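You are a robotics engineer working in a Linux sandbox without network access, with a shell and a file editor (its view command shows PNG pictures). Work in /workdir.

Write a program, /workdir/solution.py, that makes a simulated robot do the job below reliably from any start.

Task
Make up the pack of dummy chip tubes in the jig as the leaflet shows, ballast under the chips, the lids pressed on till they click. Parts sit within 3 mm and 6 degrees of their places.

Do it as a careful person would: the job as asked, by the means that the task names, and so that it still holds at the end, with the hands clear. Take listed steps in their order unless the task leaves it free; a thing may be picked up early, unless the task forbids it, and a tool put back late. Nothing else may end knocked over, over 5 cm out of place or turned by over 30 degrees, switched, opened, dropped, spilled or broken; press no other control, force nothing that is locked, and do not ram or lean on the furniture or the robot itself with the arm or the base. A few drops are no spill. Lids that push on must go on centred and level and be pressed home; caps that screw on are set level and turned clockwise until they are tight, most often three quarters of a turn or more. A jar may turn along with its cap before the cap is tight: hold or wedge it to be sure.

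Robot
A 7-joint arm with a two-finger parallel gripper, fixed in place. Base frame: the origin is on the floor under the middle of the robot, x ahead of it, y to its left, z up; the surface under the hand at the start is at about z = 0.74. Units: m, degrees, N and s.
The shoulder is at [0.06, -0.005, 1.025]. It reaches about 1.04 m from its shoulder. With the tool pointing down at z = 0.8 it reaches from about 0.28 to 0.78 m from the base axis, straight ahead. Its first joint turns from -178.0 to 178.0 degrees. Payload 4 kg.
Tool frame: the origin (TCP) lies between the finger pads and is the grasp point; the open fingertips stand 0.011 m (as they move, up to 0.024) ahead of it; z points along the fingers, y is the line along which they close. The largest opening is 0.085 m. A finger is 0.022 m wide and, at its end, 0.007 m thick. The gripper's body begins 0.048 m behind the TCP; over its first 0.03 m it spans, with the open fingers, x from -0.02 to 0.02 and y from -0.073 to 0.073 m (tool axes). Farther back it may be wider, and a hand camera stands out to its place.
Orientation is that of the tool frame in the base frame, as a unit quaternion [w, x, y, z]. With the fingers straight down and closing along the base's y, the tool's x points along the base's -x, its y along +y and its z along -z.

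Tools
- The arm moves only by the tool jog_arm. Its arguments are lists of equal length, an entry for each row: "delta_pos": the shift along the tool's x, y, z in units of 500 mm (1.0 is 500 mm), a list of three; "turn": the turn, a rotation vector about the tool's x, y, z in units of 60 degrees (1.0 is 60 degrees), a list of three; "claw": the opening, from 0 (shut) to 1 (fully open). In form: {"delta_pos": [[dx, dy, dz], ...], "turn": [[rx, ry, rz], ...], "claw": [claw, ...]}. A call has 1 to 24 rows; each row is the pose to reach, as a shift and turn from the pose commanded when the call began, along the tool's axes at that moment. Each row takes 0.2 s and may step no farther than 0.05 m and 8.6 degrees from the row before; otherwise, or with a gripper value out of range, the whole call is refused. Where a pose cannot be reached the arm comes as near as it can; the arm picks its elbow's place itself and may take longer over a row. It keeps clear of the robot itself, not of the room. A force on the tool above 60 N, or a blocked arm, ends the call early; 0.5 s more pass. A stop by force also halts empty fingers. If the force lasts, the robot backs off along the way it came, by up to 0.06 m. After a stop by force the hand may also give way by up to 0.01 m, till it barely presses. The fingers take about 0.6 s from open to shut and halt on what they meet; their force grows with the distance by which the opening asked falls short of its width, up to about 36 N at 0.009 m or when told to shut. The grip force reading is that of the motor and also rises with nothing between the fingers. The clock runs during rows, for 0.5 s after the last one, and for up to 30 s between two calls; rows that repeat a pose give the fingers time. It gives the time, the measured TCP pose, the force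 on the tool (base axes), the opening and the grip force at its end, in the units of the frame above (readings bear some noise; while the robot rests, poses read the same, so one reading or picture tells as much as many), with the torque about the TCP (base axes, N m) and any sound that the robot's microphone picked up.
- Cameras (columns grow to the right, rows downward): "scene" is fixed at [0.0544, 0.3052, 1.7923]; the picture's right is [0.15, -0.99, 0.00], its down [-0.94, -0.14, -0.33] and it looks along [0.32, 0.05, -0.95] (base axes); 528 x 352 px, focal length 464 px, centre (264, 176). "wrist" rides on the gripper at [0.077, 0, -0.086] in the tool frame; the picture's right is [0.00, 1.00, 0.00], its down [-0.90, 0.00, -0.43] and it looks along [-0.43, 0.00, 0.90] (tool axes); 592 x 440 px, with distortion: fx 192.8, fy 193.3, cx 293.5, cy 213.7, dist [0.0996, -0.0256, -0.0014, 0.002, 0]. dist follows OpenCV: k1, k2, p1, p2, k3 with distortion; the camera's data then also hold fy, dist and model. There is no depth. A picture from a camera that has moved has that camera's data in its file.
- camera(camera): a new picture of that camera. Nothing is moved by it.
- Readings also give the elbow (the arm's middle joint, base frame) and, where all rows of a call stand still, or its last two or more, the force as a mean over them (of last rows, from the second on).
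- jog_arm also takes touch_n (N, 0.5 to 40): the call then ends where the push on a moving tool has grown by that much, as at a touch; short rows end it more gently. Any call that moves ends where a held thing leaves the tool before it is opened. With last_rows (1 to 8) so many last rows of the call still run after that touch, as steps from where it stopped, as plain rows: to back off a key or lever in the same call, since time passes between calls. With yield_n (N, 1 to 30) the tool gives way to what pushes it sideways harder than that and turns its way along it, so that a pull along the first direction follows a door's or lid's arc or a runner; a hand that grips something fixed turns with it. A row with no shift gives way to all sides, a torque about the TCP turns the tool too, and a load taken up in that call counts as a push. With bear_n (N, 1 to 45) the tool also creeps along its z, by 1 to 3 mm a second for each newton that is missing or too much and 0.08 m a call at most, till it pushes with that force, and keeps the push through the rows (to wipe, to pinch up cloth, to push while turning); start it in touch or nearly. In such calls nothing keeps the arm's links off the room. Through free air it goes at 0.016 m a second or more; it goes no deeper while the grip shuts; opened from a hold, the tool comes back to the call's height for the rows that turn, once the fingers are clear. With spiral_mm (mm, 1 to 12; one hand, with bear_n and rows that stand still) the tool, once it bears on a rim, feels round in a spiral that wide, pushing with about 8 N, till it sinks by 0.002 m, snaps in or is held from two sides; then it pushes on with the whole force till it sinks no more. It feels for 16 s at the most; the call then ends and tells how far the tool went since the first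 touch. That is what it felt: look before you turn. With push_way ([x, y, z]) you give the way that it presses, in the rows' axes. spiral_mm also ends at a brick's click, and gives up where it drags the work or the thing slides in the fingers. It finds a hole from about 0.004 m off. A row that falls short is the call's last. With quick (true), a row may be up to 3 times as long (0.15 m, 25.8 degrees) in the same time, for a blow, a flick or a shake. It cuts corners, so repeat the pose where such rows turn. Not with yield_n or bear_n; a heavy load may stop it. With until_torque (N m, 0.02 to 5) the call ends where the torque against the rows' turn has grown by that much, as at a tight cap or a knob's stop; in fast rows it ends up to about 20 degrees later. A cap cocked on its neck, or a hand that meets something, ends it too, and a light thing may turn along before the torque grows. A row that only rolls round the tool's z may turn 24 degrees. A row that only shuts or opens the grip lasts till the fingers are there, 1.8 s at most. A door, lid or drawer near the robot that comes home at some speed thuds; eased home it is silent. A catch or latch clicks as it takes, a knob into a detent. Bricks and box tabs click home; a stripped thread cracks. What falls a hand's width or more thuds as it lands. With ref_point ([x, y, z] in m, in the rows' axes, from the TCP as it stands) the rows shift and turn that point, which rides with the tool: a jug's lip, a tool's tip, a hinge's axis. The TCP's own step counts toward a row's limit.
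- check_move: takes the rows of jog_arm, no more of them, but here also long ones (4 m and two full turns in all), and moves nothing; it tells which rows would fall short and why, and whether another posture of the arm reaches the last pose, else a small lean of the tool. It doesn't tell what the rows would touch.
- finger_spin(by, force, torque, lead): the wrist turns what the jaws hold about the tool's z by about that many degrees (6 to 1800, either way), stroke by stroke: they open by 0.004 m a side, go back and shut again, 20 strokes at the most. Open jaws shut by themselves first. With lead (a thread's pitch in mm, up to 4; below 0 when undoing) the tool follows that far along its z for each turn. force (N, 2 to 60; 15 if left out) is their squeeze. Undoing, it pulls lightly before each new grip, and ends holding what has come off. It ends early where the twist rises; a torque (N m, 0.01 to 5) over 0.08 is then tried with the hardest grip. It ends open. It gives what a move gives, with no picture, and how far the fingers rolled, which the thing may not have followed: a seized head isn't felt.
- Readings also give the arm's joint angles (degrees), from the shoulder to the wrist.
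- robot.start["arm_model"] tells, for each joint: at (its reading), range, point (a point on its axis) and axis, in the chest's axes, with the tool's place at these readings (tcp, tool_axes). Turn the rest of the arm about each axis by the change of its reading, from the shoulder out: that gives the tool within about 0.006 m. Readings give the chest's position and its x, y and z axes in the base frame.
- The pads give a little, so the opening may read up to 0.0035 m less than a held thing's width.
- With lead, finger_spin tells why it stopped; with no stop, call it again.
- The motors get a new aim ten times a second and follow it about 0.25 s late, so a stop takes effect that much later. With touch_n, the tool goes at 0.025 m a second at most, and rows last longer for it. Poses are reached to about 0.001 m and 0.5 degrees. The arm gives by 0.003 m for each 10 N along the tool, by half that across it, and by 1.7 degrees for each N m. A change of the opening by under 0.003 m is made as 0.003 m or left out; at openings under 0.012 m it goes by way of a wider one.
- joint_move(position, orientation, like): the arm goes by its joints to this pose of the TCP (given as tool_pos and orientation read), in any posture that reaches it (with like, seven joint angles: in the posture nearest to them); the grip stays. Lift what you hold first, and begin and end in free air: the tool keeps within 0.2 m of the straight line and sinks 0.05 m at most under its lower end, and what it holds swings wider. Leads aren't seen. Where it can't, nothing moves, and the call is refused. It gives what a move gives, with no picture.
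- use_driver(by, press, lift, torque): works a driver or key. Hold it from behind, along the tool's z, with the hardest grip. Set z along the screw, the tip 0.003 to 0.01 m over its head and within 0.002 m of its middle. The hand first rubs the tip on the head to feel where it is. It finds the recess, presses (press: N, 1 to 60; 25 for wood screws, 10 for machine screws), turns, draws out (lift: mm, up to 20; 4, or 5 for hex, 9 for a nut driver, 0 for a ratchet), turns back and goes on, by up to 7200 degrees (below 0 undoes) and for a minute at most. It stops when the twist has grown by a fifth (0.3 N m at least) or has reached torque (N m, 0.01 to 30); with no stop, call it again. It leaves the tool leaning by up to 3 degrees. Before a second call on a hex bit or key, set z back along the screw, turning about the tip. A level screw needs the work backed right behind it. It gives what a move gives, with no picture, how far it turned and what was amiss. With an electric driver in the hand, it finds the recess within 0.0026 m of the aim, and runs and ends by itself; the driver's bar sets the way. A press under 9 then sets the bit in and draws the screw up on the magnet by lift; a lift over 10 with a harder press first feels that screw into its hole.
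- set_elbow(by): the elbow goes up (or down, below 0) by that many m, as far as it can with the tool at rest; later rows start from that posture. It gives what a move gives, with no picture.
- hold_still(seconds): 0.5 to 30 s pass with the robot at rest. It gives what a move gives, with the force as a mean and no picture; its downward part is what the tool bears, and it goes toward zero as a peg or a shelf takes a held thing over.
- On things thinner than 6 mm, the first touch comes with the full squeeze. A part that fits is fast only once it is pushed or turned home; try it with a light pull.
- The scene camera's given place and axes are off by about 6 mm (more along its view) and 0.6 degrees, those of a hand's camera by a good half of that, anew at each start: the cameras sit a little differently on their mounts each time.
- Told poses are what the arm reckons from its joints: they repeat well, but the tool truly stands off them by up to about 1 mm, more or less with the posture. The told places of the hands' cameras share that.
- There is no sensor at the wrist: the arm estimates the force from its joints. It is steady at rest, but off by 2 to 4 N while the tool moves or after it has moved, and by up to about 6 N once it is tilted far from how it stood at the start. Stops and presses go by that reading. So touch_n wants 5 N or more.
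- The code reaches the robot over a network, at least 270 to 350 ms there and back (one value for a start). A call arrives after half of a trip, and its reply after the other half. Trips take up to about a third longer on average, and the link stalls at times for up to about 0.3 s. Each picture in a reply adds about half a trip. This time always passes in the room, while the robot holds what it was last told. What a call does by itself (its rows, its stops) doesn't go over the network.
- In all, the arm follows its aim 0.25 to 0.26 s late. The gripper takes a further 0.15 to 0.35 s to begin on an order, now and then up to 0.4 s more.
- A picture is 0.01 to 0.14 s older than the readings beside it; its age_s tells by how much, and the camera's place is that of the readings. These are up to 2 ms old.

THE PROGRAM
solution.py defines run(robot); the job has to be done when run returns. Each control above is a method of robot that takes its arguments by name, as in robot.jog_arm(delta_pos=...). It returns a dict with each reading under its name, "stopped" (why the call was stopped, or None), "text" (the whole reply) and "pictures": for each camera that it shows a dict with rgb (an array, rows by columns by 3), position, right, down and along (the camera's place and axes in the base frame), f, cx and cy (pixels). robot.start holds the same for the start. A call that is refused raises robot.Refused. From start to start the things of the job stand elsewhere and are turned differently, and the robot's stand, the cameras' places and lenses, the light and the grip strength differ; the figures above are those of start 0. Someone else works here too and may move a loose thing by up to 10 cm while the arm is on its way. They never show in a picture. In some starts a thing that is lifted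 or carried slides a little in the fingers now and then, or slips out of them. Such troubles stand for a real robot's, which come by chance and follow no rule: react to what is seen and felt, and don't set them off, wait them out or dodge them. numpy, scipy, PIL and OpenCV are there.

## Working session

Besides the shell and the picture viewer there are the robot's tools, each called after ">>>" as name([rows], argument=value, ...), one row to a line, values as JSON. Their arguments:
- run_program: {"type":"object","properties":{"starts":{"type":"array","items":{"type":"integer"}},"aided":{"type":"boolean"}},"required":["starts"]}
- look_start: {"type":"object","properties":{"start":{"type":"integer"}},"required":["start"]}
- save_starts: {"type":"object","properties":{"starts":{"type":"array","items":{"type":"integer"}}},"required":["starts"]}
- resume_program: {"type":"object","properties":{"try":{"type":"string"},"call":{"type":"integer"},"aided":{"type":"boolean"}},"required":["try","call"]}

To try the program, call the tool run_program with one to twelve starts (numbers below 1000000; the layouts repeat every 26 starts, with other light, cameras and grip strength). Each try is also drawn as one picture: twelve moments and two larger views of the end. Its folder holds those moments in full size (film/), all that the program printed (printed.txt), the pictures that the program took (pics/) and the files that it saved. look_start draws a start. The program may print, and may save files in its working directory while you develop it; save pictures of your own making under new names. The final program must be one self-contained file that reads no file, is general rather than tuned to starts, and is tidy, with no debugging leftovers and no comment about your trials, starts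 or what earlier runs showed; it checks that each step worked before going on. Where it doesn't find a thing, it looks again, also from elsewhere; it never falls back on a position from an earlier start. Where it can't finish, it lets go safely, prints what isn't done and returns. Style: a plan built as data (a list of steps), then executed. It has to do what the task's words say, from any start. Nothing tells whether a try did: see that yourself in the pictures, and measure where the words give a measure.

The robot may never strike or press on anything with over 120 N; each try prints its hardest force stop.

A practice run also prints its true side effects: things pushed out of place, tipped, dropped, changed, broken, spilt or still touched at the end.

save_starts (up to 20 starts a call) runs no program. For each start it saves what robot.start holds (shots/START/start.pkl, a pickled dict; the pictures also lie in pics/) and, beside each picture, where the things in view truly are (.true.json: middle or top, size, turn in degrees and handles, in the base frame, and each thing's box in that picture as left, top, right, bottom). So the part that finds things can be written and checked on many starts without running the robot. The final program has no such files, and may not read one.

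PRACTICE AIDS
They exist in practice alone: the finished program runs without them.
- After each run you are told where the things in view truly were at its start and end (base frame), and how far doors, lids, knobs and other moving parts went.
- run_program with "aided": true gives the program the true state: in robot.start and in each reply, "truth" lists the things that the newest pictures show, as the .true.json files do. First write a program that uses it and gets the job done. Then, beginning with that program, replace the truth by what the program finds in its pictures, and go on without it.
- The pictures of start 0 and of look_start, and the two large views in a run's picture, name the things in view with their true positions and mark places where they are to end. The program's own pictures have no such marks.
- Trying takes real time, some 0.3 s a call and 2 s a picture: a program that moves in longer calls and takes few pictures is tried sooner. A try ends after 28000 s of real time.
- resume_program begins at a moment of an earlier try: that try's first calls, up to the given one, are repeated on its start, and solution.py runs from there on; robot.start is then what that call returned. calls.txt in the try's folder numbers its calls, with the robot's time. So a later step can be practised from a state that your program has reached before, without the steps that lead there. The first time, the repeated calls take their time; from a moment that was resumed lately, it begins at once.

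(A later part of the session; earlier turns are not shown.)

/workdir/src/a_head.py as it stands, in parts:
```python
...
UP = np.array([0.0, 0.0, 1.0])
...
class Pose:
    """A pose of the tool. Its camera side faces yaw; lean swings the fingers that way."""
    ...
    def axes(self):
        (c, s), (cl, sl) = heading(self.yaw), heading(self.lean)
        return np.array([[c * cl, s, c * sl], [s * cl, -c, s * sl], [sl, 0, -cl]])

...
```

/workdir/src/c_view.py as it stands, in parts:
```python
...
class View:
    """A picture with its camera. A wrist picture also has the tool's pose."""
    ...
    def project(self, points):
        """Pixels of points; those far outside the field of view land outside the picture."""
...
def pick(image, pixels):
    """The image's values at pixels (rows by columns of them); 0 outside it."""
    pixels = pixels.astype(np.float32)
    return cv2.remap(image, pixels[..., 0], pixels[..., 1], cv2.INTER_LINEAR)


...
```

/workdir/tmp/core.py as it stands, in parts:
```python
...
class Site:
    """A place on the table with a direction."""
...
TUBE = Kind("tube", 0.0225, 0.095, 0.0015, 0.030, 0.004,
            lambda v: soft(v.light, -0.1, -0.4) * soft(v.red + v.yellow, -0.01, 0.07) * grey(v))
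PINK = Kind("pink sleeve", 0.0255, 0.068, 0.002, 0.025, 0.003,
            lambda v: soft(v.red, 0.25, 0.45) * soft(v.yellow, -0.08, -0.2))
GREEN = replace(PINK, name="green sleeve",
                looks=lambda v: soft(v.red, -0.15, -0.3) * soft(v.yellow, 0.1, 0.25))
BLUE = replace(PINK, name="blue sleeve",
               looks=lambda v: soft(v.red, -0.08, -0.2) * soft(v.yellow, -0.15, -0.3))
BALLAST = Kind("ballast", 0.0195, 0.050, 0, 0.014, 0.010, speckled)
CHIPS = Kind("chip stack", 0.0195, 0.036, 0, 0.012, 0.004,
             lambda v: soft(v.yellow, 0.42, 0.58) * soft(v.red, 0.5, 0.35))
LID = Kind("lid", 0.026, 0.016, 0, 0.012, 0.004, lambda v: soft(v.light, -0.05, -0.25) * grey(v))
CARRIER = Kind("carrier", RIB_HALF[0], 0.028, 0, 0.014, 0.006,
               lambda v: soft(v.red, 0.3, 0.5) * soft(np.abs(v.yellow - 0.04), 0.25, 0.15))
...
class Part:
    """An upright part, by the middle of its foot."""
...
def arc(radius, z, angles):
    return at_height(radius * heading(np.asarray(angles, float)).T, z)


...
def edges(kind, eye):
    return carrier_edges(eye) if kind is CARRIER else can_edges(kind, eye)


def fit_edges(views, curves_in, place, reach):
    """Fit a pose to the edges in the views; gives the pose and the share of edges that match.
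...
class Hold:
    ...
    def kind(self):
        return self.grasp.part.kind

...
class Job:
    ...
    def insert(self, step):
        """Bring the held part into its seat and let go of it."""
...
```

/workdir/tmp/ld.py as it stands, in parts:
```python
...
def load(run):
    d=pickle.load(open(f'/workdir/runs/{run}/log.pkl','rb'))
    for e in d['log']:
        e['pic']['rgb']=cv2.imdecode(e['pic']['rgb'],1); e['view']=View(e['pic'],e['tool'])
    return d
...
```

View /workdir/tmp/a.png

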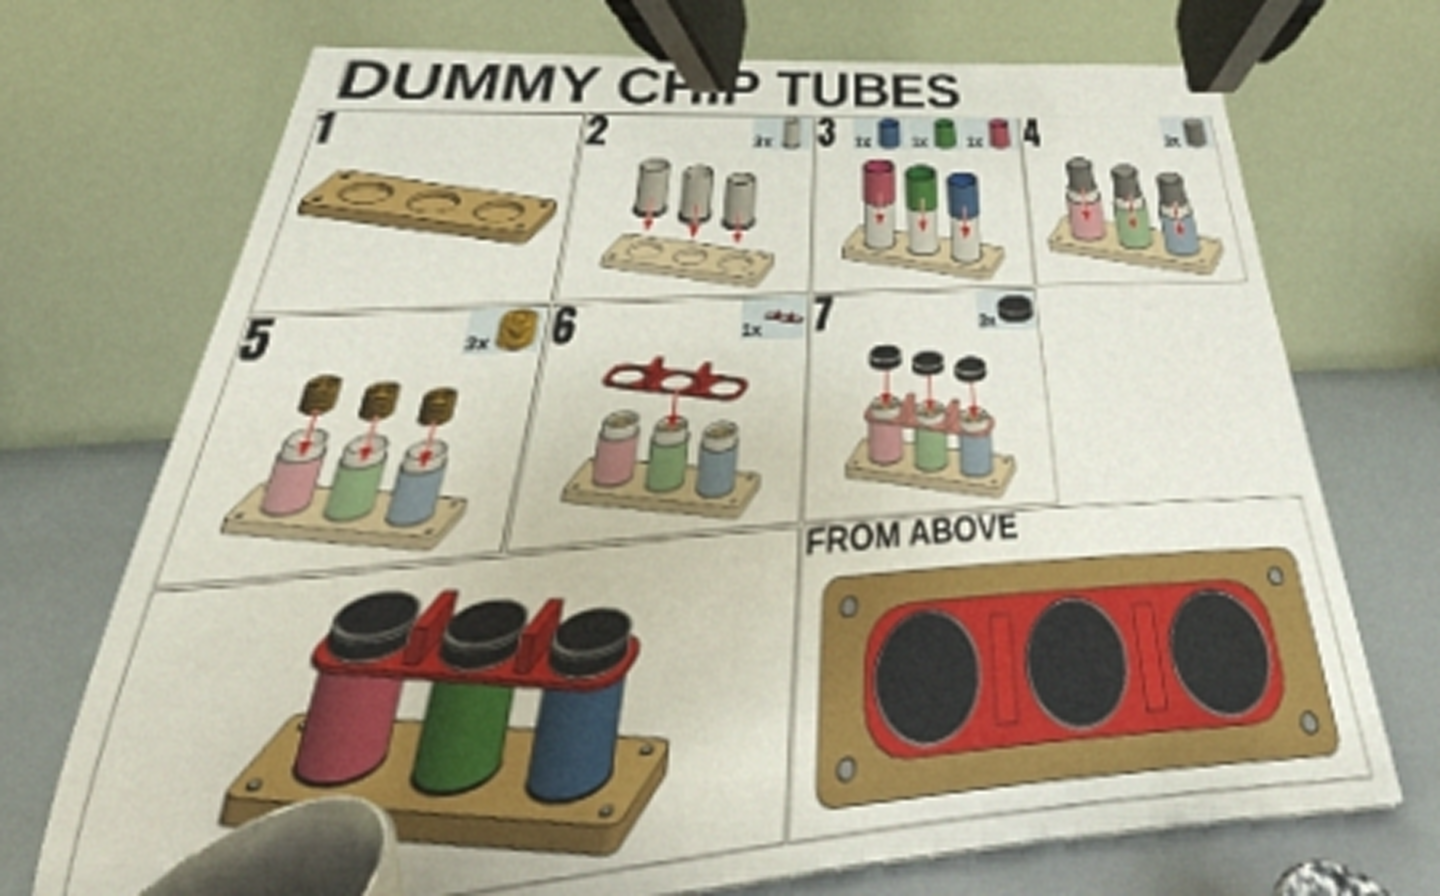

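```bash
cd /workdir && grep -n -i -m5 'short\|reach' runs/011_start4/calls.txt | cut -c1-400; head -5 runs/011_start4/calls.txt | cut -c1-300; cat > tmp/t_hold.py <<'EOF'
from ld import *
KINDS={k.name:k for k in (TUBE,PINK,GREEN,BLUE,BALLAST,CHIPS,LID,CARRIER)}
def loadfull(run):
    d=pickle.load(open(f'/workdir/runs/{run}/log.pkl','rb')); jig=Site(*d['jig'])
    for e in d['log']:
        e['pic']['rgb']=cv2.imdecode(e['pic']['rgb'],1); e['view']=View(e['pic'],e['tool'],e['gap'],d['mount'])
    return d,jig
def fit(e):
    view=e['view']; name,foot,lean,gy,py=e['hold']; kind=KINDS[name]
    turn = Pose(0, gy, lean).axes.T @ Part(kind,foot,py).axes
    def place(points, pose):
        tilt = Rotation.from_euler("y", pose[2], degrees=True).as_matrix()
        local = (foot + points @ turn.T) @ tilt.T + (pose[0], 0, pose[1])
        return view.tool_pos + local @ view.tool_axes.T
    eye = ((view.origin - view.tool_pos) @ view.tool_axes - foot) @ turn
    pose, match = fit_edges([view], lambda _: edges(kind, eye), place, (0.008, 0.008, 8))
    tilt = Rotation.from_euler("y", pose[2], degrees=True).as_matrix()
    f=tilt@foot+(pose[0],0,pose[1])-foot
    return np.r_[f[0]*1000,f[2]*1000,pose[2]],match
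if __name__=='__main__':
    R={}
    for run in ['010_start0','010_start3']+[f'011_start{s}' for s in (1,2,6,8,9)]:
        d,jig=loadfull(run); L=d['log']
        for i,e in enumerate(L[:-1]):
            if e['tag']=='grab' and e['hold'] and L[i+1]['hold']:
                a,ma=fit(e); b,mb=fit(L[i+1])
                R.setdefault(e['hold'][0].split()[-1],[]).append((run,i,e['hold'][2],a,b-a,round(ma,2),round(mb,2)))
    for k,rows in R.items():
        print(k,len(rows))
        D=np.array([r[4] for r in rows]); A=np.array([r[3] for r in rows])
        print('  abs med',np.median(A,0),'sd',A.std(0),' diff med',np.median(D,0),'mad',1.5*np.median(np.abs(D),0),'match',np.percentile([r[5:7] for r in rows],[0,10,50]))
        for r in rows:
            if (np.abs(r[4])>(1,1.5,1.5)).any(): print('   ',*r)
EOF
cd tmp && time python3 t_hold.py
```

```text
1 1.6 s jog_arm
2 4.3 s jog_arm
3 5.3 s jog_arm
4 5.7 s camera
5 7.4 s jog_arm
tube 30
  abs med [-1.278 -0.612 -0.85 ] sd [3.137 2.167 1.898]  diff med [ 0.969 -0.116  0.45 ] mad [2.029 1.123 0.9  ] match [0.35 0.38 0.42]
    010_start0 17 0 [ 1.33 -1.65  0.25] [-1.39   0.546 -0.75 ] 0.4 0.38
    010_start0 21 0 [-2.622 -0.377 -1.5  ] [ 2.665 -0.875  1.   ] 0.41 0.42
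    010_start0 28 0 [-2.688 -2.908 -4.8  ] [2.176 1.703 4.2  ] 0.35 0.4
    010_start3 17 0 [ 3.824 -1.039  1.6  ] [-3.636 -0.768 -2.4  ] 0.36 0.38
    010_start3 21 0 [ 4.717 -0.611  2.95 ] [-4.523 -0.392 -3.35 ] 0.41 0.45
    010_start3 25 50 [-12.098   7.014  -2.2  ] [6.074 3.5   4.85 ] 0.42 0.38
    010_start3 28 0 [-2.546 -0.263 -1.25 ] [ 2.442 -0.536  1.05 ] 0.4 0.41
    011_start1 17 0 [-0.513 -0.608 -0.6  ] [-1.209  5.59  -0.4  ] 0.42 0.38
    011_start1 50 0 [-1.012 -0.618 -0.8  ] [ 1.006 -0.189  0.4  ] 0.43 0.43
    011_start1 54 20 [ 0.423 -2.78  -0.4  ] [-1.728  3.673  0.05 ] 0.43 0.39
    011_start1 57 0 [-1.477 -0.722 -0.9  ] [ 1.065 -0.085  0.5  ] 0.39 0.4
    011_start2 21 0 [-1.42 -0.38 -1.1 ] [ 1.711 -0.729  0.6  ] 0.39 0.43
    011_start2 25 50 [0.4 0.2 0. ] [1.315 1.964 1.4  ] 0.51 0.53
    011_start2 28 0 [-2.345 -0.475 -1.8  ] [ 2.47  -1.156  0.8  ] 0.38 0.44
    011_start6 17 0 [-3.246 -0.226 -1.6  ] [ 2.782 -0.875  1.1  ] 0.42 0.44
    011_start6 21 0 [-2.03  -0.612 -1.2  ] [ 1.715 -0.789  0.6  ] 0.42 0.45
    011_start6 28 0 [-2.13  -3.823 -4.4  ] [1.811 2.623 3.8  ] 0.39 0.44
    011_start8 25 20 [ 0.045 -2.371 -0.8  ] [-1.245  2.771  0.8  ] 0.45 0.39
    011_start8 28 0 [-1.015  0.18  -0.8  ] [ 1.031 -0.439  0.35 ] 0.4 0.44
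    011_start9 28 30 [-4.392 -1.763 -3.2  ] [-3.711 -3.44  -3.   ] 0.47 0.42
    011_start9 31 0 [-2.741  0.329 -1.25 ] [ 1.741 -0.529  1.25 ] 0.39 0.41
sleeve 27
  abs med [-1.124 -0.794 -3.   ] sd [2.196 1.576 2.399]  diff med [ 0.226 -0.096  0.05 ] mad [0.683 1.426 1.05 ] match [0.18  0.453 0.545]
    010_start0 32 0 [-1.806 -0.491 -3.15 ] [ 2.051 -1.454  0.9  ] 0.52 0.54
    010_start0 36 0 [-0.598 -2.243 -1.8  ] [-0.595  0.694 -1.8  ] 0.55 0.55
    010_start3 32 20 [ 0.551 -3.843 -0.8  ] [6.255 2.839 5.55 ] 0.43 0.42
    010_start3 35 0 [-1.551 -0.885 -3.2  ] [ 2.309 -1.352  1.   ] 0.49 0.54
    010_start3 39 10 [-4.62  -3.617 -7.   ] [3.761 2.928 6.4  ] 0.41 0.49
    010_start3 42 0 [-1.389 -0.692 -3.15 ] [ 0.626 -2.847 -0.7  ] 0.5 0.48
    011_start1 61 20 [ 7.606 -0.794  5.4  ] [-5.429  0.951 -3.5  ] 0.43 0.45
    011_start1 64 0 [-1.568 -0.629 -1.4  ] [-0.421 -1.765 -2.7  ] 0.59 0.5
    011_start1 68 0 [-1.099 -0.885 -2.75 ] [ 0.468 -2.542 -0.65 ] 0.56 0.55
    011_start2 32 0 [ 0.175  0.198 -0.2  ] [ 0.346 -1.661 -2.   ] 0.53 0.52
    011_start6 32 0 [-1.376 -0.827 -1.4  ] [ 1.7   -0.633 -0.8  ] 0.6 0.52
    011_start6 40 0 [-0.71  -3.363 -3.85 ] [-0.273  2.048  0.65 ] 0.57 0.63
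    011_start8 32 0 [-0.83  -2.563 -3.6  ] [1.654 1.765 3.8  ] 0.57 0.54
    011_start8 40 0 [-1.949  0.056 -3.2  ] [0.456 0.175 2.35 ] 0.56 0.57
    011_start9 39 0 [-2.871  1.643 -1.05 ] [ 6.172  4.601 -1.55 ] 0.46 0.18
ballast 21
  abs med [-1.587  1.681 -1.6  ] sd [1.913 1.131 3.437]  diff med [-0.356 -0.4   -3.2  ] mad [0.964 1.856 4.8  ] match [0.37 0.41 0.48]
    010_start0 55 0 [2.112 1.681 6.4  ] [-4.327  0.707 -7.2  ] 0.43 0.41
    010_start0 63 0 [-2.447  1.973 -1.6  ] [ 0.506 -2.409 -3.4  ] 0.42 0.54
    010_start3 61 0 [-0.101  0.307  3.2  ] [-4.047 -0.921 -8.1  ] 0.45 0.43
    011_start1 87 0 [3.132 2.567 8.9  ] [-4.94  0.43 -9.1 ] 0.45 0.48
    011_start1 91 0 [-4.104  2.321 -2.4  ] [ 2.094 -5.959 -5.4  ] 0.41 0.46
    011_start1 95 0 [ 2.916 -1.293  3.2  ] [-5.708  6.492 -3.   ] 0.42 0.56
    011_start2 50 0 [-1.209  2.593 -0.4  ] [-0.269 -1.76  -3.2  ] 0.49 0.56
    011_start2 54 0 [-1.855  2.156 -1.6  ] [ 0.284 -2.468 -3.6  ] 0.58 0.52
    011_start6 44 0 [2.782 1.357 6.   ] [-4.479 -0.692 -9.2  ] 0.48 0.53
    011_start6 52 0 [-1.852  1.545 -2.   ] [ 0.29 -3.45 -5.  ] 0.56 0.65
    011_start8 44 0 [-1.587  2.405  0.4  ] [-1.425  0.786 -0.8  ] 0.46 0.49
    011_start8 48 0 [-1.841  1.352 -1.6  ] [-0.643  1.955  2.2  ] 0.43 0.47
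    011_start8 52 0 [-1.839  1.946 -1.6  ] [-1.157  2.058  1.8  ] 0.46 0.57
    011_start9 47 0 [-1.71   1.551 -0.3  ] [-0.845 -1.732 -4.5  ] 0.48 0.54
    011_start9 51 0 [-1.4  1.8  0. ] [ 0.916 -3.787 -6.4  ] 0.56 0.51
    011_start9 55 0 [-0.688  0.157 -2.8  ] [-0.482 -1.184 -2.8  ] 0.37 0.6
stack 23
  abs med [-3.982  4.202 -4.2  ] sd [2.33  0.956 2.677]  diff med [ 0.391 -0.443  0.   ] mad [1.059 2.09  1.2  ] match [0.18  0.54  0.575]
    010_start0 67 0 [-3.78   3.838 -4.3  ] [ 0.841 -2.436 -0.5  ] 0.61 0.56
    010_start0 75 0 [6.997 2.546 3.9  ] [-11.529   1.283  -8.7  ] 0.18 0.62
    010_start3 69 0 [-2.523  4.377  5.2  ] [-1.328  1.631 -0.4  ] 0.48 0.54
    011_start1 99 0 [-4.193  4.227 -4.6  ] [ 1.565 -2.586  0.2  ] 0.56 0.57
    011_start1 107 0 [-2.708  1.453 -4.2  ] [-1.6  3.   0. ] 0.55 0.6
    011_start2 62 0 [-3.469  4.202 -4.2  ] [ 0.706 -2.249 -0.6  ] 0.54 0.59
    011_start2 66 0 [-3.982  5.632 -0.95 ] [0.099 1.65  5.95 ] 0.54 0.55
    011_start2 70 0 [-4.926  5.947 -1.6  ] [ 0.756 -2.218 -3.2  ] 0.54 0.66
    011_start6 56 0 [-3.751  4.575 -1.4  ] [0.729 0.107 6.   ] 0.59 0.59
    011_start6 60 0 [-3.78   5.179 -1.2  ] [ 0.266 -1.787 -3.6  ] 0.56 0.6
    011_start6 64 0 [-4.715  3.803 -4.8  ] [-0.568  3.465  9.6  ] 0.6 0.6
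    011_start8 56 0 [-4.355  5.161 -1.4  ] [ 1.117 -0.44   6.2  ] 0.6 0.58
    011_start8 60 0 [-3.912  5.149 -1.6  ] [ 0.346 -1.394 -3.   ] 0.61 0.58
    011_start9 59 0 [-4.278  3.803 -5.2  ] [ 1.328 -2.171  0.4  ] 0.55 0.6
    011_start9 67 0 [-3.607  3.1   -4.4  ] [-1.025  3.708  9.   ] 0.55 0.59
carrier 7
  abs med [ 0.127 -1.43  -0.8  ] sd [0.167 0.303 0.302]  diff med [-0.133 -0.192  0.   ] mad [0.204 0.288 0.45 ] match [0.5   0.524 0.605]
lid 26
  abs med [-0.588  0.016 -0.7  ] sd [2.193 1.886 3.39 ]  diff med [-0.461  0.604  0.1  ] mad [1.219 1.201 2.1  ] match [0.44  0.503 0.59 ]
    010_start0 87 0 [-1.207  1.197 -1.   ] [ 0.582 -0.82   3.4  ] 0.59 0.64
    010_start0 91 20 [ 5.427 -4.666 -2.6  ] [-6.53   5.466  0.6  ] 0.44 0.64
    010_start0 94 0 [-0.858  0.594 -0.6  ] [ 0.46 -0.8   3.4 ] 0.59 0.73
    010_start3 88 0 [ 3.85  -3.169 -7.6  ] [-4.591  2.729 10.   ] 0.57 0.53
    010_start3 92 0 [-1.121  0.994 -1.2  ] [ 1.096 -1.227  4.25 ] 0.5 0.58
    011_start1 115 0 [-0.059 -0.406  3.   ] [-1.068  1.407 -0.6  ] 0.56 0.58
    011_start1 119 0 [ 3.093 -2.121 -8.9  ] [-4.106  2.7   11.7  ] 0.49 0.59
    011_start1 123 10 [ 5.439 -5.567 -7.1  ] [-7.102  6.24   8.65 ] 0.47 0.63
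    011_start2 86 10 [ 0.223 -0.18   3.65 ] [-1.442  1.487 -5.05 ] 0.57 0.7
    011_start2 89 0 [ 0.11  -0.121  2.35 ] [-1.224  1.49  -3.55 ] 0.56 0.71
    011_start6 72 0 [-1.142  0.787 -0.8  ] [ 0.198 -0.174  2.8  ] 0.58 0.64
    011_start6 76 0 [-1.142  0.782 -0.8  ] [ 0.197 -0.556  2.8  ] 0.57 0.67
    011_start6 80 20 [-3.631  2.059 -1.4  ] [ 3.631 -2.859  1.4  ] 0.74 0.82
    011_start8 75 0 [-0.611  0.005  1.8  ] [-1.438  1.6   -1.   ] 0.59 0.59
    011_start8 83 0 [-0.718  0.03   1.6  ] [-1.096  1.424 -1.4  ] 0.62 0.74
    011_start9 79 0 [-1.12   1.413 -1.2  ] [ 0.185 -0.459  3.2  ] 0.58 0.62
    011_start9 83 20 [-3.41   2.629 -5.6  ] [ 1.233 -0.789  1.8  ] 0.5 0.69
real	0m22.684s
user	0m28.856s
sys	0m2.906s
```

```bash
cd /workdir/tmp && cat > t_hv.py <<'EOF'
from t_hold import *
def overlay(e,sc=2,box=(170,60,420,330),draw=True):
    view=e['view']; name,foot,lean,gy,py=e['hold']; kind=KINDS[name]
    turn = Pose(0, gy, lean).axes.T @ Part(kind,foot,py).axes
    eye = ((view.origin - view.tool_pos) @ view.tool_axes - foot) @ turn
    im=cv2.resize(e['pic']['rgb'][:,:,::-1],None,fx=sc,fy=sc,interpolation=cv2.INTER_CUBIC).copy()
    if draw:
      for c in edges(kind,eye):
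        px=view.project(view.tool_pos+(foot+c@turn.T)@view.tool_axes.T)
        for p in px: cv2.circle(im,tuple(np.round((p+0.5)*sc-0.5).astype(int).tolist()),0,(0,0,255),-1)
    return im[box[1]*sc:box[3]*sc,box[0]*sc:box[2]*sc]
if __name__=='__main__':
    d,jig=loadfull('011_start6'); L=d['log']
    ims=[overlay(L[i+k],3,(220,130,370,300)) for k in (0,1) for i in (17,32,44)]
    ims+=[overlay(L[i+k],3,(220,130,370,300)) for k in (0,1) for i in (56,68,72)]
    cv2.imwrite('a.png',np.vstack([np.hstack(ims[i:i+3]) for i in (0,3)]))
    cv2.imwrite('b.png',np.vstack([np.hstack(ims[i:i+3]) for i in (6,9)]))
EOF
python3 t_hv.py
```

```text
(no output)
```

View /workdir/tmp/a.png

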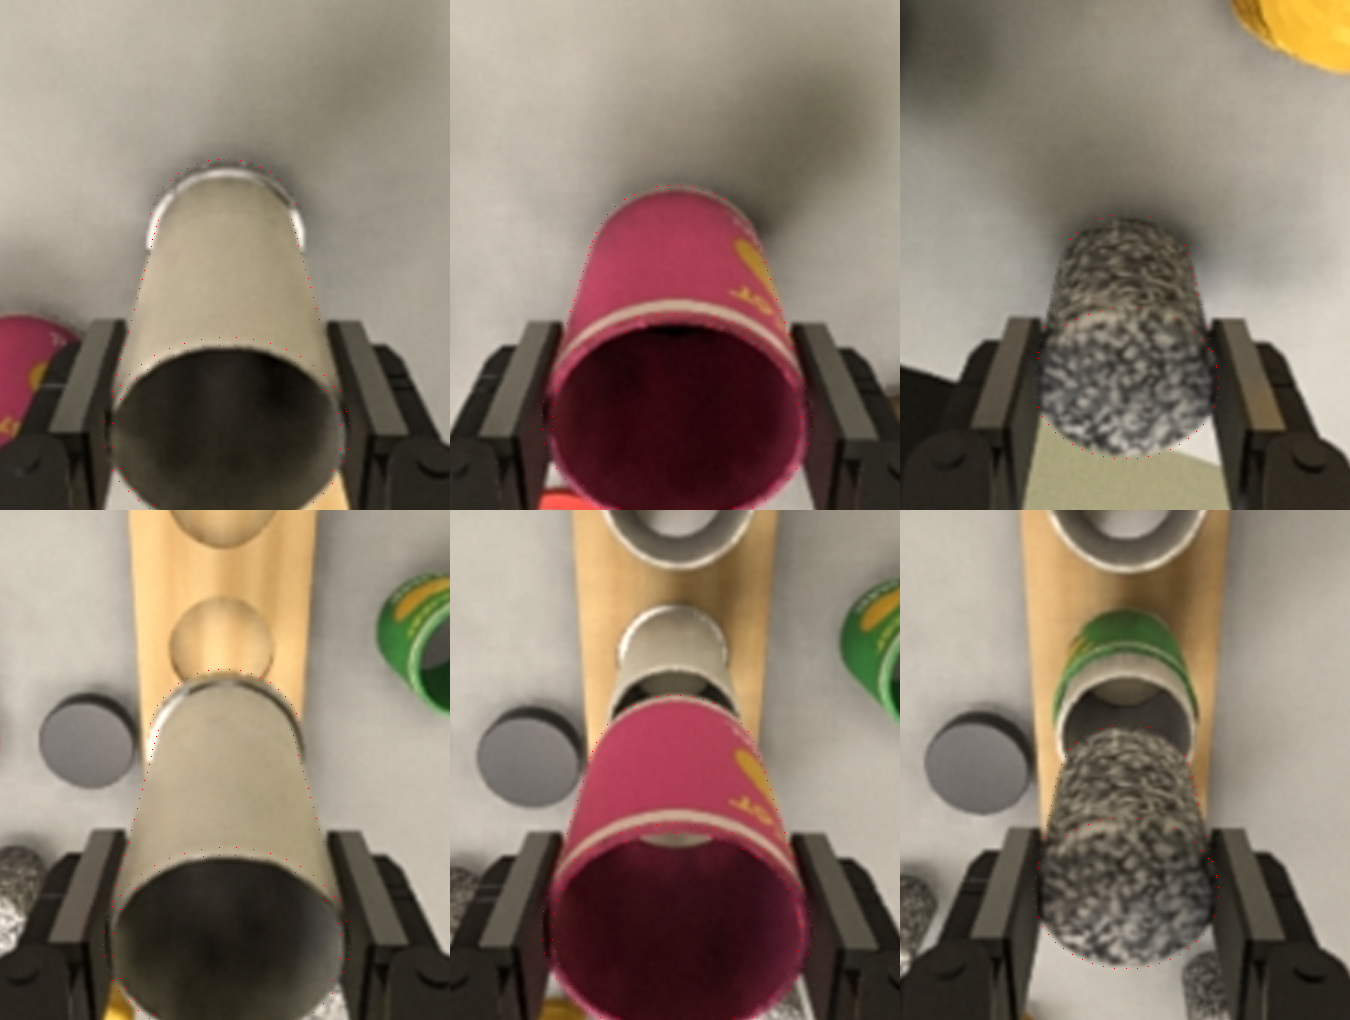

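View /workdir/tmp/b.png

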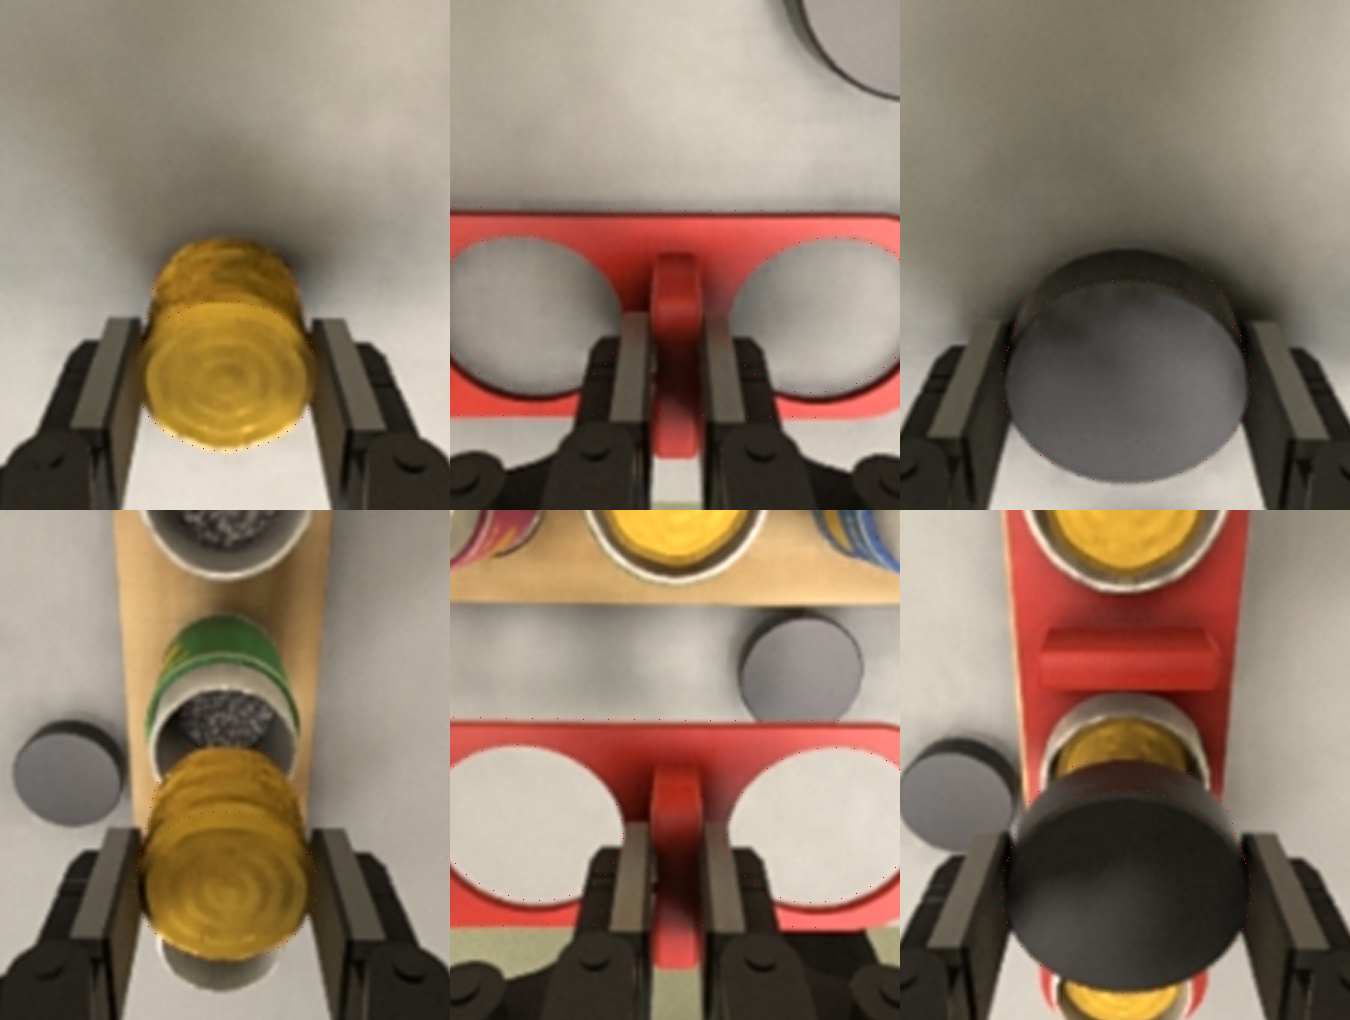

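```bash
cd /workdir/tmp && cat > t_hold2.py <<'EOF'
from t_hold import *
def fit2(e,n=2):
    view=e['view']; name,foot,lean,gy,py=e['hold']; kind=KINDS[name]
    turn = Pose(0, gy, lean).axes.T @ Part(kind,foot,py).axes
    down = Pose(0, gy, lean).axes.T @ -UP
    def place(points, pose):
        tilt = Rotation.from_euler("y", pose[1] if n>1 else 0, degrees=True).as_matrix()
        c=np.array([0,0,0.012])
        local = (foot + points @ turn.T-c) @ tilt.T +c+ pose[0]*down
        return view.tool_pos + local @ view.tool_axes.T
    eye = ((view.origin - view.tool_pos) @ view.tool_axes - foot) @ turn
    pose, match = fit_edges([view], lambda _: edges(kind, eye), place, (0.012, 10)[:n])
    return np.r_[pose,0][:2]*(1000,1),match
if __name__=='__main__':
  DD={run:loadfull(run)[0] for run in ['010_start0','010_start3']+[f'011_start{s}' for s in (1,2,6,8,9)]}
  for n in (2,1):
    R={}
    for run,d in DD.items():
        L=d['log']
        for i,e in enumerate(L[:-1]):
            if e['tag']=='grab' and e['hold'] and L[i+1]['hold']:
                a,ma=fit2(e,n); b,mb=fit2(L[i+1],n)
                R.setdefault(e['hold'][0].split()[-1],[]).append((run,i,e['hold'][2],a,b,round(ma,2),round(mb,2)))
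    for k,rows in R.items():
        B=np.array([r[4] for r in rows]); A=np.array([r[3] for r in rows]); m=np.median(B,0)
        print(n,k,len(rows),'grab med',np.median(A,0),'sd',A.std(0),' later med',m,'mad',1.5*np.median(np.abs(B-m),0),'match',np.percentile([r[5:7] for r in rows],[0,10,50]))
        for r in rows:
            if (np.abs(r[4]-m)>(1.2,2)).any() or (np.abs(r[3]-m)>(1.2,3)).any(): print('   ',*r)
EOF
python3 t_hold2.py
```

```text
bash:  3522 Killed                     python3 t_hold2.py
```

```bash
cd /workdir/tmp && free -m | head -2 && python3 - <<'EOF'
import re
s=open('t_hold.py').read()
s=s.replace('''    for e in d['log']:
        e['pic']['rgb']=cv2.imdecode(e['pic']['rgb'],1); e['view']=View(e['pic'],e['tool'],e['gap'],d['mount'])
''','''    d['log']=[E(e,mount=d['mount']) for e in d['log']]
''').replace("def loadfull","""class E(dict):
    def __missing__(e,k):
        if k=='rgb': return cv2.imdecode(e['pic']['rgb'],1)
        return View({**e['pic'],'rgb':e['rgb']},e['tool'],e['gap'],e['mount'])
def loadfull""")
open('t_hold.py','w').write(s)
s=open('t_hv.py').read().replace("e['pic']['rgb']","e['rgb']"); open('t_hv.py','w').write(s)
EOF
python3 t_hold2.py
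```

```text
               total        used        free      shared  buff/cache   available
Mem:            3987         259        3832          13          37        3727
2 tube 30 grab med [-0.525 -0.75 ] sd [2.702 1.971]  later med [-0.6 -0.5] mad [0.45  0.375] match [0.33  0.369 0.4  ]
    010_start0 25 10 [-1.8 -1. ] [-1.95  -1.125] 0.38 0.4
    010_start0 28 0 [-2.1 -2. ] [-0.9 -0.5] 0.36 0.39
    010_start3 17 0 [0.3  2.75] [ 0.3  -0.25] 0.33 0.38
    010_start3 21 0 [0.15  3.063] [-0.3  0. ] 0.39 0.42
    010_start3 25 50 [13.95  -3.437] [12.6  0.5] 0.41 0.39
    010_start3 28 0 [-0.3  3. ] [-0.6  -0.25] 0.35 0.41
    011_start1 17 0 [-0.3 -0.5] [ 4.65  -1.062] 0.41 0.39
    011_start1 54 20 [-1.8   3.75] [-2.625 -0.5  ] 0.39 0.39
    011_start2 21 0 [-0.3 -1. ] [0.75 0.  ] 0.38 0.39
    011_start2 28 0 [-0.45  -1.812] [ 0.9 -0.5] 0.38 0.41
    011_start6 25 40 [ 0.3  -1.25] [ 0.6 -2. ] 0.54 0.49
    011_start6 28 0 [0.   3.25] [-0.75 -0.75] 0.35 0.43
    011_start8 17 0 [-1.05   3.188] [-1.2   -0.687] 0.39 0.4
    011_start8 25 20 [1.35 3.75] [-0.6  -0.75] 0.37 0.41
    011_start9 31 0 [0.6 1. ] [-1.2   0.25] 0.34 0.38
2 sleeve 27 grab med [-0.75 -1.25] sd [0.963 0.736]  later med [-0.225 -1.   ] mad [0.563 0.75 ] match [0.14  0.43  0.505]
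    010_start0 32 0 [-1.5 -1.5] [-0.3  0. ] 0.52 0.52
    010_start3 32 20 [-3.9 -0.5] [-0.45  0.75] 0.44 0.39
    010_start3 39 10 [-1.8 -0.5] [-1.125 -0.812] 0.44 0.43
    010_start3 42 0 [ 0. -1.] [ 0.6  -4.25] 0.41 0.43
    011_start1 61 20 [-0.3   0.75] [0. 1.] 0.4 0.46
    011_start1 72 0 [-1.95  -1.187] [-1.5  -1.25] 0.49 0.54
    011_start2 36 40 [-1.5 -2.5] [-1.5  -2.25] 0.63 0.75
    011_start9 35 0 [-0.75  -0.187] [-0.9  1. ] 0.55 0.56
    011_start9 39 0 [ 0.75  -3.312] [-1.5    8.938] 0.46 0.14
2 ballast 21 grab med [ 1.125 -1.5  ] sd [0.938 2.06 ]  later med [ 1.5 -2.5] mad [0.45  0.375] match [0.33  0.37  0.455]
    010_start0 63 0 [ 0.15  -2.062] [ 1.275 -2.875] 0.35 0.53
    010_start3 53 0 [0.   4.75] [ 2.025 -2.25 ] 0.36 0.44
    010_start3 61 0 [-1.5  0.5] [-0.525 -5.125] 0.39 0.42
    011_start1 87 0 [0.3  3.75] [ 2.1  -2.25] 0.44 0.43
    011_start1 91 0 [-0.3 -1. ] [ 0.3  -3.75] 0.37 0.44
    011_start1 95 0 [-0.9   3.25] [ 3.   -2.75] 0.42 0.54
    011_start9 47 0 [ 0.3  -1.25] [ 0.6  -2.75] 0.47 0.47
2 stack 23 grab med [ 2.7  -4.25] sd [1.213 3.128]  later med [ 2.25 -5.  ] mad [0.675 0.375] match [0.16  0.465 0.535]
    010_start0 75 0 [6.3 7.5] [ 1.125 -5.688] 0.16 0.54
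    010_start3 65 0 [ 1.2 -1. ] [ 0.9 -5. ] 0.45 0.52
    010_start3 76 0 [ 1.95  -3.875] [ 0.9 -5. ] 0.43 0.48
    011_start1 103 0 [0. 3.] [ 2.775 -5.875] 0.5 0.5
    011_start2 70 0 [ 3.9 -7.5] [ 1.875 -5.   ] 0.47 0.53
    011_start6 64 0 [ 3.  -7.5] [ 3.   -8.25] 0.49 0.54
    011_start8 64 20 [ 4.8 -3. ] [ 3. -2.] 0.58 0.63
    011_start8 67 0 [ 2.175 -4.312] [ 3.   -7.75] 0.52 0.54
2 carrier 7 grab med [-1.275  0.   ] sd [0.275 0.306]  later med [-1.5  -0.25] mad [0.45  0.375] match [0.47  0.5   0.595]
2 lid 26 grab med [-1.237  3.25 ] sd [1.045 2.355]  later med [-1.237  3.438] mad [0.45  0.563] match [0.37  0.431 0.53 ]
    010_start0 83 0 [0. 0.] [-0.9  3. ] 0.54 0.5
    010_start0 87 0 [-0.075  0.25 ] [-1.05  3.5 ] 0.52 0.55
    010_start0 91 20 [-4.05   9.625] [ 1.125 -2.875] 0.37 0.6
    010_start3 92 0 [-0.3  0. ] [-1.275  3.625] 0.46 0.53
    011_start1 123 10 [-3.9   7.25] [  3.  -12.5] 0.38 0.55
    011_start2 82 0 [-0.075  0.188] [0. 0.] 0.43 0.41
    011_start2 86 10 [ 0.6 -1. ] [ 1.2 -3. ] 0.49 0.59
    011_start6 72 0 [-0.375  0.188] [-1.425  3.625] 0.53 0.52
    011_start6 80 20 [-1.2 -1. ] [-2.4  3. ] 0.63 0.78
    011_start9 83 20 [-0.45  1.75] [ 2.1 -5. ] 0.38 0.66
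1 tube 30 grab med [-0.675  0.   ] sd [1.299 0.   ]  later med [-0.3  0. ] mad [0.675 0.   ] match [0.3   0.329 0.365]
    010_start3 25 50 [-0.9  0. ] [13.35  0.  ] 0.31 0.36
    011_start1 17 0 [-0.3  0. ] [4.8 0. ] 0.4 0.34
    011_start1 54 20 [-2.7  0. ] [-2.1  0. ] 0.36 0.33
    011_start2 17 0 [0.9 0. ] [-0.3  0. ] 0.33 0.35
    011_start2 21 0 [0.9 0. ] [0.75 0.  ] 0.32 0.39
    011_start2 28 0 [0.9 0. ] [-0.6  0. ] 0.33 0.38
    011_start6 25 40 [4.8 0. ] [5.4 0. ] 0.4 0.44
    011_start8 17 0 [-1.65  0.  ] [-1.05  0.  ] 0.37 0.38
    011_start8 25 20 [-1.8  0. ] [-3.3  0. ] 0.37 0.3
    011_start9 28 30 [-2.7  0. ] [-0.3  0. ] 0.36 0.33
1 sleeve 27 grab med [0. 0.] sd [2.097 0.   ]  later med [0. 0.] mad [0.45 0.  ] match [0.08  0.356 0.44 ]
    010_start0 36 0 [0.3 0. ] [1.2 0. ] 0.43 0.51
    010_start3 32 20 [-3.825  0.   ] [-1.2  0. ] 0.41 0.38
    010_start3 39 10 [-1.65  0.  ] [-1.05  0.  ] 0.41 0.4
    011_start2 36 40 [-10.2   0. ] [-2.4  0. ] 0.4 0.46
    011_start2 46 0 [0.6 0. ] [-2.025  0.   ] 0.44 0.42
    011_start9 35 0 [-0.75  0.  ] [-1.8  0. ] 0.55 0.44
    011_start9 39 0 [0. 0.] [-10.5   0. ] 0.34 0.08
1 ballast 21 grab med [0.825 0.   ] sd [1.163 0.   ]  later med [-3.45  0.  ] mad [2.25 0.  ] match [0.23  0.281 0.375]
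    010_start0 55 0 [0.6 0. ] [-4.05  0.  ] 0.37 0.23
    010_start0 59 0 [1.125 0.   ] [0.825 0.   ] 0.36 0.35
    010_start3 53 0 [1.2 0. ] [1.2 0. ] 0.32 0.32
    010_start3 57 0 [1.2 0. ] [-3.6  0. ] 0.3 0.25
    010_start3 61 0 [-1.5  0. ] [-10.2   0. ] 0.39 0.27
    011_start1 87 0 [0.6 0. ] [-1.2  0. ] 0.38 0.38
    011_start1 91 0 [-0.6  0. ] [-6.6  0. ] 0.35 0.29
    011_start1 95 0 [0. 0.] [-3.  0.] 0.28 0.38
    011_start2 50 0 [1.725 0.   ] [-1.95  0.  ] 0.42 0.36
    011_start2 54 0 [1.2 0. ] [1.2 0. ] 0.48 0.38
    011_start2 58 0 [0.9 0. ] [-4.2  0. ] 0.42 0.43
    011_start6 44 0 [0.75 0.  ] [-4.2  0. ] 0.41 0.38
    011_start6 48 0 [1.425 0.   ] [1.2 0. ] 0.43 0.41
    011_start6 52 0 [0.9 0. ] [-4.2  0. ] 0.44 0.47
    011_start8 44 0 [0.825 0.   ] [-5.25  0.  ] 0.4 0.36
    011_start8 48 0 [0.3 0. ] [-3.45  0.  ] 0.37 0.27
    011_start8 52 0 [1.2 0. ] [-3.9  0. ] 0.39 0.33
    011_start9 47 0 [0.15 0.  ] [0.15 0.  ] 0.43 0.36
    011_start9 51 0 [0.375 0.   ] [1.2 0. ] 0.49 0.35
    011_start9 55 0 [0.9 0. ] [-3.  0.] 0.31 0.44
1 stack 23 grab med [1.5 0. ] sd [2.107 0.   ]  later med [-5.4  0. ] mad [1.8 0. ] match [0.11  0.295 0.37 ]
    010_start0 67 0 [1.575 0.   ] [-5.7  0. ] 0.41 0.29
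    010_start0 71 0 [1.5 0. ] [-4.8  0. ] 0.43 0.29
    010_start0 75 0 [6.525 0.   ] [-6.6  0. ] 0.11 0.36
    010_start3 65 0 [0.975 0.   ] [-7.2  0. ] 0.44 0.32
    010_start3 69 0 [-6.6  0. ] [0.9 0. ] 0.36 0.35
    010_start3 73 10 [2.175 0.   ] [2.1 0. ] 0.39 0.38
    010_start3 76 0 [1.725 0.   ] [-6.6  0. ] 0.4 0.38
    011_start1 99 0 [1.8 0. ] [-3.3  0. ] 0.46 0.29
    011_start1 103 0 [1.2 0. ] [1.2 0. ] 0.48 0.34
    011_start1 107 0 [0.3 0. ] [-6.  0.] 0.44 0.35
    011_start2 62 0 [2.175 0.   ] [-3.375  0.   ] 0.32 0.3
    011_start2 66 0 [2.025 0.   ] [-4.2  0. ] 0.36 0.31
    011_start2 70 0 [1.8 0. ] [-5.7  0. ] 0.38 0.35
    011_start6 56 0 [1.2 0. ] [-6.3  0. ] 0.39 0.35
    011_start6 60 0 [1.8 0. ] [-3.9  0. ] 0.41 0.27
    011_start6 64 0 [0.9 0. ] [-7.5  0. ] 0.4 0.39
    011_start8 56 0 [1.5 0. ] [-5.4  0. ] 0.45 0.34
    011_start8 60 0 [1.8 0. ] [-5.4  0. ] 0.5 0.32
    011_start8 64 20 [4.2 0. ] [2.4 0. ] 0.45 0.53
    011_start8 67 0 [1.2 0. ] [-6.6  0. ] 0.44 0.34
    011_start9 59 0 [1.5 0. ] [-5.325  0.   ] 0.41 0.36
    011_start9 63 0 [1.5 0. ] [1.2 0. ] 0.46 0.35
    011_start9 67 0 [1.425 0.   ] [-6.  0.] 0.35 0.4
1 carrier 7 grab med [-1.5  0. ] sd [0.219 0.   ]  later med [-1.8  0. ] mad [0. 0.] match [0.47  0.497 0.585]
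1 lid 26 grab med [-0.3  0. ] sd [0.411 0.   ]  later med [0. 0.] mad [0.394 0.   ] match [0.33  0.371 0.44 ]
    011_start1 123 10 [-0.9  0. ] [-5.7  0. ] 0.35 0.37
```

```bash
cd /workdir/tmp && cat > t_shape.py <<'EOF'
from t_hold import *
from PIL import Image
P={}
rs=np.arange(-40,41)*0.0001
for run in ['010_start0','010_start3']+[f'011_start{s}' for s in (2,6,8,9)]:
    d,jig=loadfull(run)
    for e in d['log']:
        if e['hold'] and e['hold'][2]==0 and e['hold'][0]!='carrier':
            view=e['view']; name,foot,lean,gy,py=e['hold']; kind=KINDS[name]
            du,dv=view.slopes
            for nm,z,ang in (('top near',kind.height,np.arange(-40,41,4)),('top far',kind.height,180+np.arange(-40,41,4)),('top side',kind.height,np.r_[np.arange(60,121,4),-np.arange(60,121,4)]),('foot',0,np.arange(-35,36,4)),('foot side',0,np.r_[np.arange(45,66,3),-np.arange(45,66,3)]),('wall',0.3*kind.height,np.r_[72,-72])):
                pts=np.array([foot+arc(kind.radius+r,z,ang)*(1,-1,-1) for r in rs])
                px=view.project(view.tool_pos+pts@view.tool_axes.T)
                g=np.sqrt((pick(du,px)**2+pick(dv,px)**2).sum(-1)); g=g/(g.max(0)+2)
                P.setdefault((name.split()[-1],nm),[]).append(g.mean(1))
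for k,v in P.items():
    m=np.mean(v,0); i=[j for j in range(1,len(m)-1) if m[j]>m[j-1] and m[j]>=m[j+1]]
    each=rs[np.argmax(v,1)]*1000
    print(k,len(v),[(round(rs[j]*1000,1),round(float(m[j]),2)) for j in i],'quartiles',np.percentile(each,[10,25,50,75,90]))
EOF
python3 t_shape.py | sed 's/np.float64//g'; python3 - <<'EOF'
import sys; sys.path.insert(0,'/workdir/tmp')
from t_hv import *
ims=[]
for run,i in (('010_start3',25),('011_start6',25),('011_start1',54),('011_start1',123)):
    L=loadfull(run)[0]['log']; ims.append(np.vstack([overlay(L[i+k],2,(210,110,380,320)) for k in (0,1)]))
cv2.imwrite('/workdir/tmp/a.png',np.hstack(ims))
EOF
```

```text
('tube', 'top near') 36 [((-1.6), 0.77)] quartiles [-2.05  -1.8   -1.65  -1.275 -1.05 ]
('tube', 'top far') 36 [((-0.6), 0.78), ((3.9), 0.15)] quartiles [-1.1  -0.8  -0.6  -0.3  -0.15]
('tube', 'top side') 36 [((-3.6), 0.14), ((-0.6), 0.58), ((3.7), 0.45)] quartiles [-1.05  -0.925 -0.7   -0.5   -0.4  ]
('tube', 'foot') 36 [((-2.2), 0.66), ((0.3), 0.61), ((2.5), 0.47)] quartiles [-2.35  -2.1    0.     0.625  2.2  ]
('tube', 'foot side') 36 [((-1.2), 0.68), ((1.4), 0.67)] quartiles [-1.4   -1.2    1.5    1.925  2.35 ]
('tube', 'wall') 36 [((-3.8), 0.11), ((-3.0), 0.11), ((0.5), 0.77), ((3.9), 0.16)] quartiles [0.2   0.5   0.6   1.025 1.15 ]
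('sleeve', 'top near') 36 [((-1.9), 0.55), ((0.5), 0.75), ((2.4), 0.65)] quartiles [-2.2   -0.025  0.45   0.6    0.7  ]
('sleeve', 'top far') 36 [((-0.3), 0.84)] quartiles [-0.75 -0.5  -0.25  0.    0.2 ]
('sleeve', 'top side') 36 [((-1.7), 0.42), ((-0.5), 0.55), ((3.8), 0.43)] quartiles [-1.   -0.6  -0.45 -0.3   1.1 ]
('sleeve', 'foot') 36 [((-3.0), 0.35), ((-1.3), 0.67), ((0.2), 0.49)] quartiles [-1.5   -1.3   -1.1    0.125  0.4  ]
('sleeve', 'foot side') 36 [((-3.7), 0.34), ((-0.7), 0.68), ((3.0), 0.27), ((3.3), 0.27), ((3.6), 0.26)] quartiles [-1.35  -0.925 -0.7   -0.4    0.15 ]
('sleeve', 'wall') 36 [((-3.1), 0.37), ((0.0), 0.76), ((3.3), 0.17)] quartiles [-0.95  -0.225  0.     0.125  0.25 ]
('ballast', 'top near') 36 [((-2.8), 0.56), ((-0.7), 0.54), ((1.7), 0.41)] quartiles [-3.95 -3.2  -2.55 -0.7  -0.4 ]
('ballast', 'top far') 36 [((-1.0), 0.75), ((3.0), 0.13)] quartiles [-1.4 -1.2 -1.  -0.8 -0.1]
('ballast', 'top side') 36 [((-1.9), 0.56), ((3.7), 0.44)] quartiles [-2.1   -1.95  -1.9   -1.775 -1.1  ]
('ballast', 'foot') 36 [((-1.1), 0.69), ((2.3), 0.25)] quartiles [-3.55  -1.7   -1.2   -0.875 -0.65 ]
('ballast', 'foot side') 36 [((-3.7), 0.39), ((-0.6), 0.61), ((2.8), 0.42)] quartiles [-1.05  -0.725 -0.4    0.175  3.3  ]
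('ballast', 'wall') 36 [((-0.2), 0.78), ((3.2), 0.22)] quartiles [-2.5 -0.7 -0.2  0.   0. ]
('stack', 'top near') 36 [((-3.8), 0.48), ((1.6), 0.6)] quartiles [-4.    -3.825 -0.1    1.525  1.9  ]
('stack', 'top far') 36 [((-1.1), 0.78)] quartiles [-1.65 -1.4  -1.15 -0.7  -0.3 ]
('stack', 'top side') 36 [((-2.5), 0.57), ((-0.7), 0.4), ((3.8), 0.43)] quartiles [-2.7  -2.6  -2.55 -2.3  -2.2 ]
('stack', 'foot') 36 [((-1.9), 0.79), ((1.0), 0.32)] quartiles [-2.7  -2.2  -1.95 -1.7  -1.45]
('stack', 'foot side') 36 [((-1.3), 0.71), ((1.5), 0.37), ((1.8), 0.37), ((2.2), 0.37), ((2.4), 0.37), ((3.0), 0.37)] quartiles [-1.75  -1.6   -1.35  -0.975 -0.8  ]
('stack', 'wall') 36 [((-0.4), 0.84), ((2.7), 0.18), ((3.4), 0.18)] quartiles [-0.8   -0.525 -0.4   -0.3   -0.25 ]
('lid', 'top near') 36 [((-1.7), 0.59), ((-0.3), 0.47)] quartiles [-1.9   -1.725 -1.55  -0.8   -0.2  ]
('lid', 'top far') 36 [((0.0), 0.88)] quartiles [-0.35  -0.125  0.     0.125  0.3  ]
('lid', 'top side') 36 [((-3.7), 0.13), ((-0.4), 0.5), ((3.5), 0.42)] quartiles [-0.95 -0.75 -0.15  0.1   0.4 ]
('lid', 'foot') 36 [((-3.9), 0.08), ((-0.8), 0.79), ((2.5), 0.27), ((3.0), 0.27), ((3.2), 0.27), ((3.7), 0.27)] quartiles [-1.15  -0.925 -0.8   -0.675 -0.5  ]
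('lid', 'foot side') 36 [((-0.5), 0.62), ((2.7), 0.4)] quartiles [-0.8   -0.625 -0.3    3.025  3.75 ]
('lid', 'wall') 36 [((-2.7), 0.32), ((-1.9), 0.3), ((0.4), 0.65), ((3.1), 0.59)] quartiles [-1.3    0.175  0.55   1.2    3.3  ]
```

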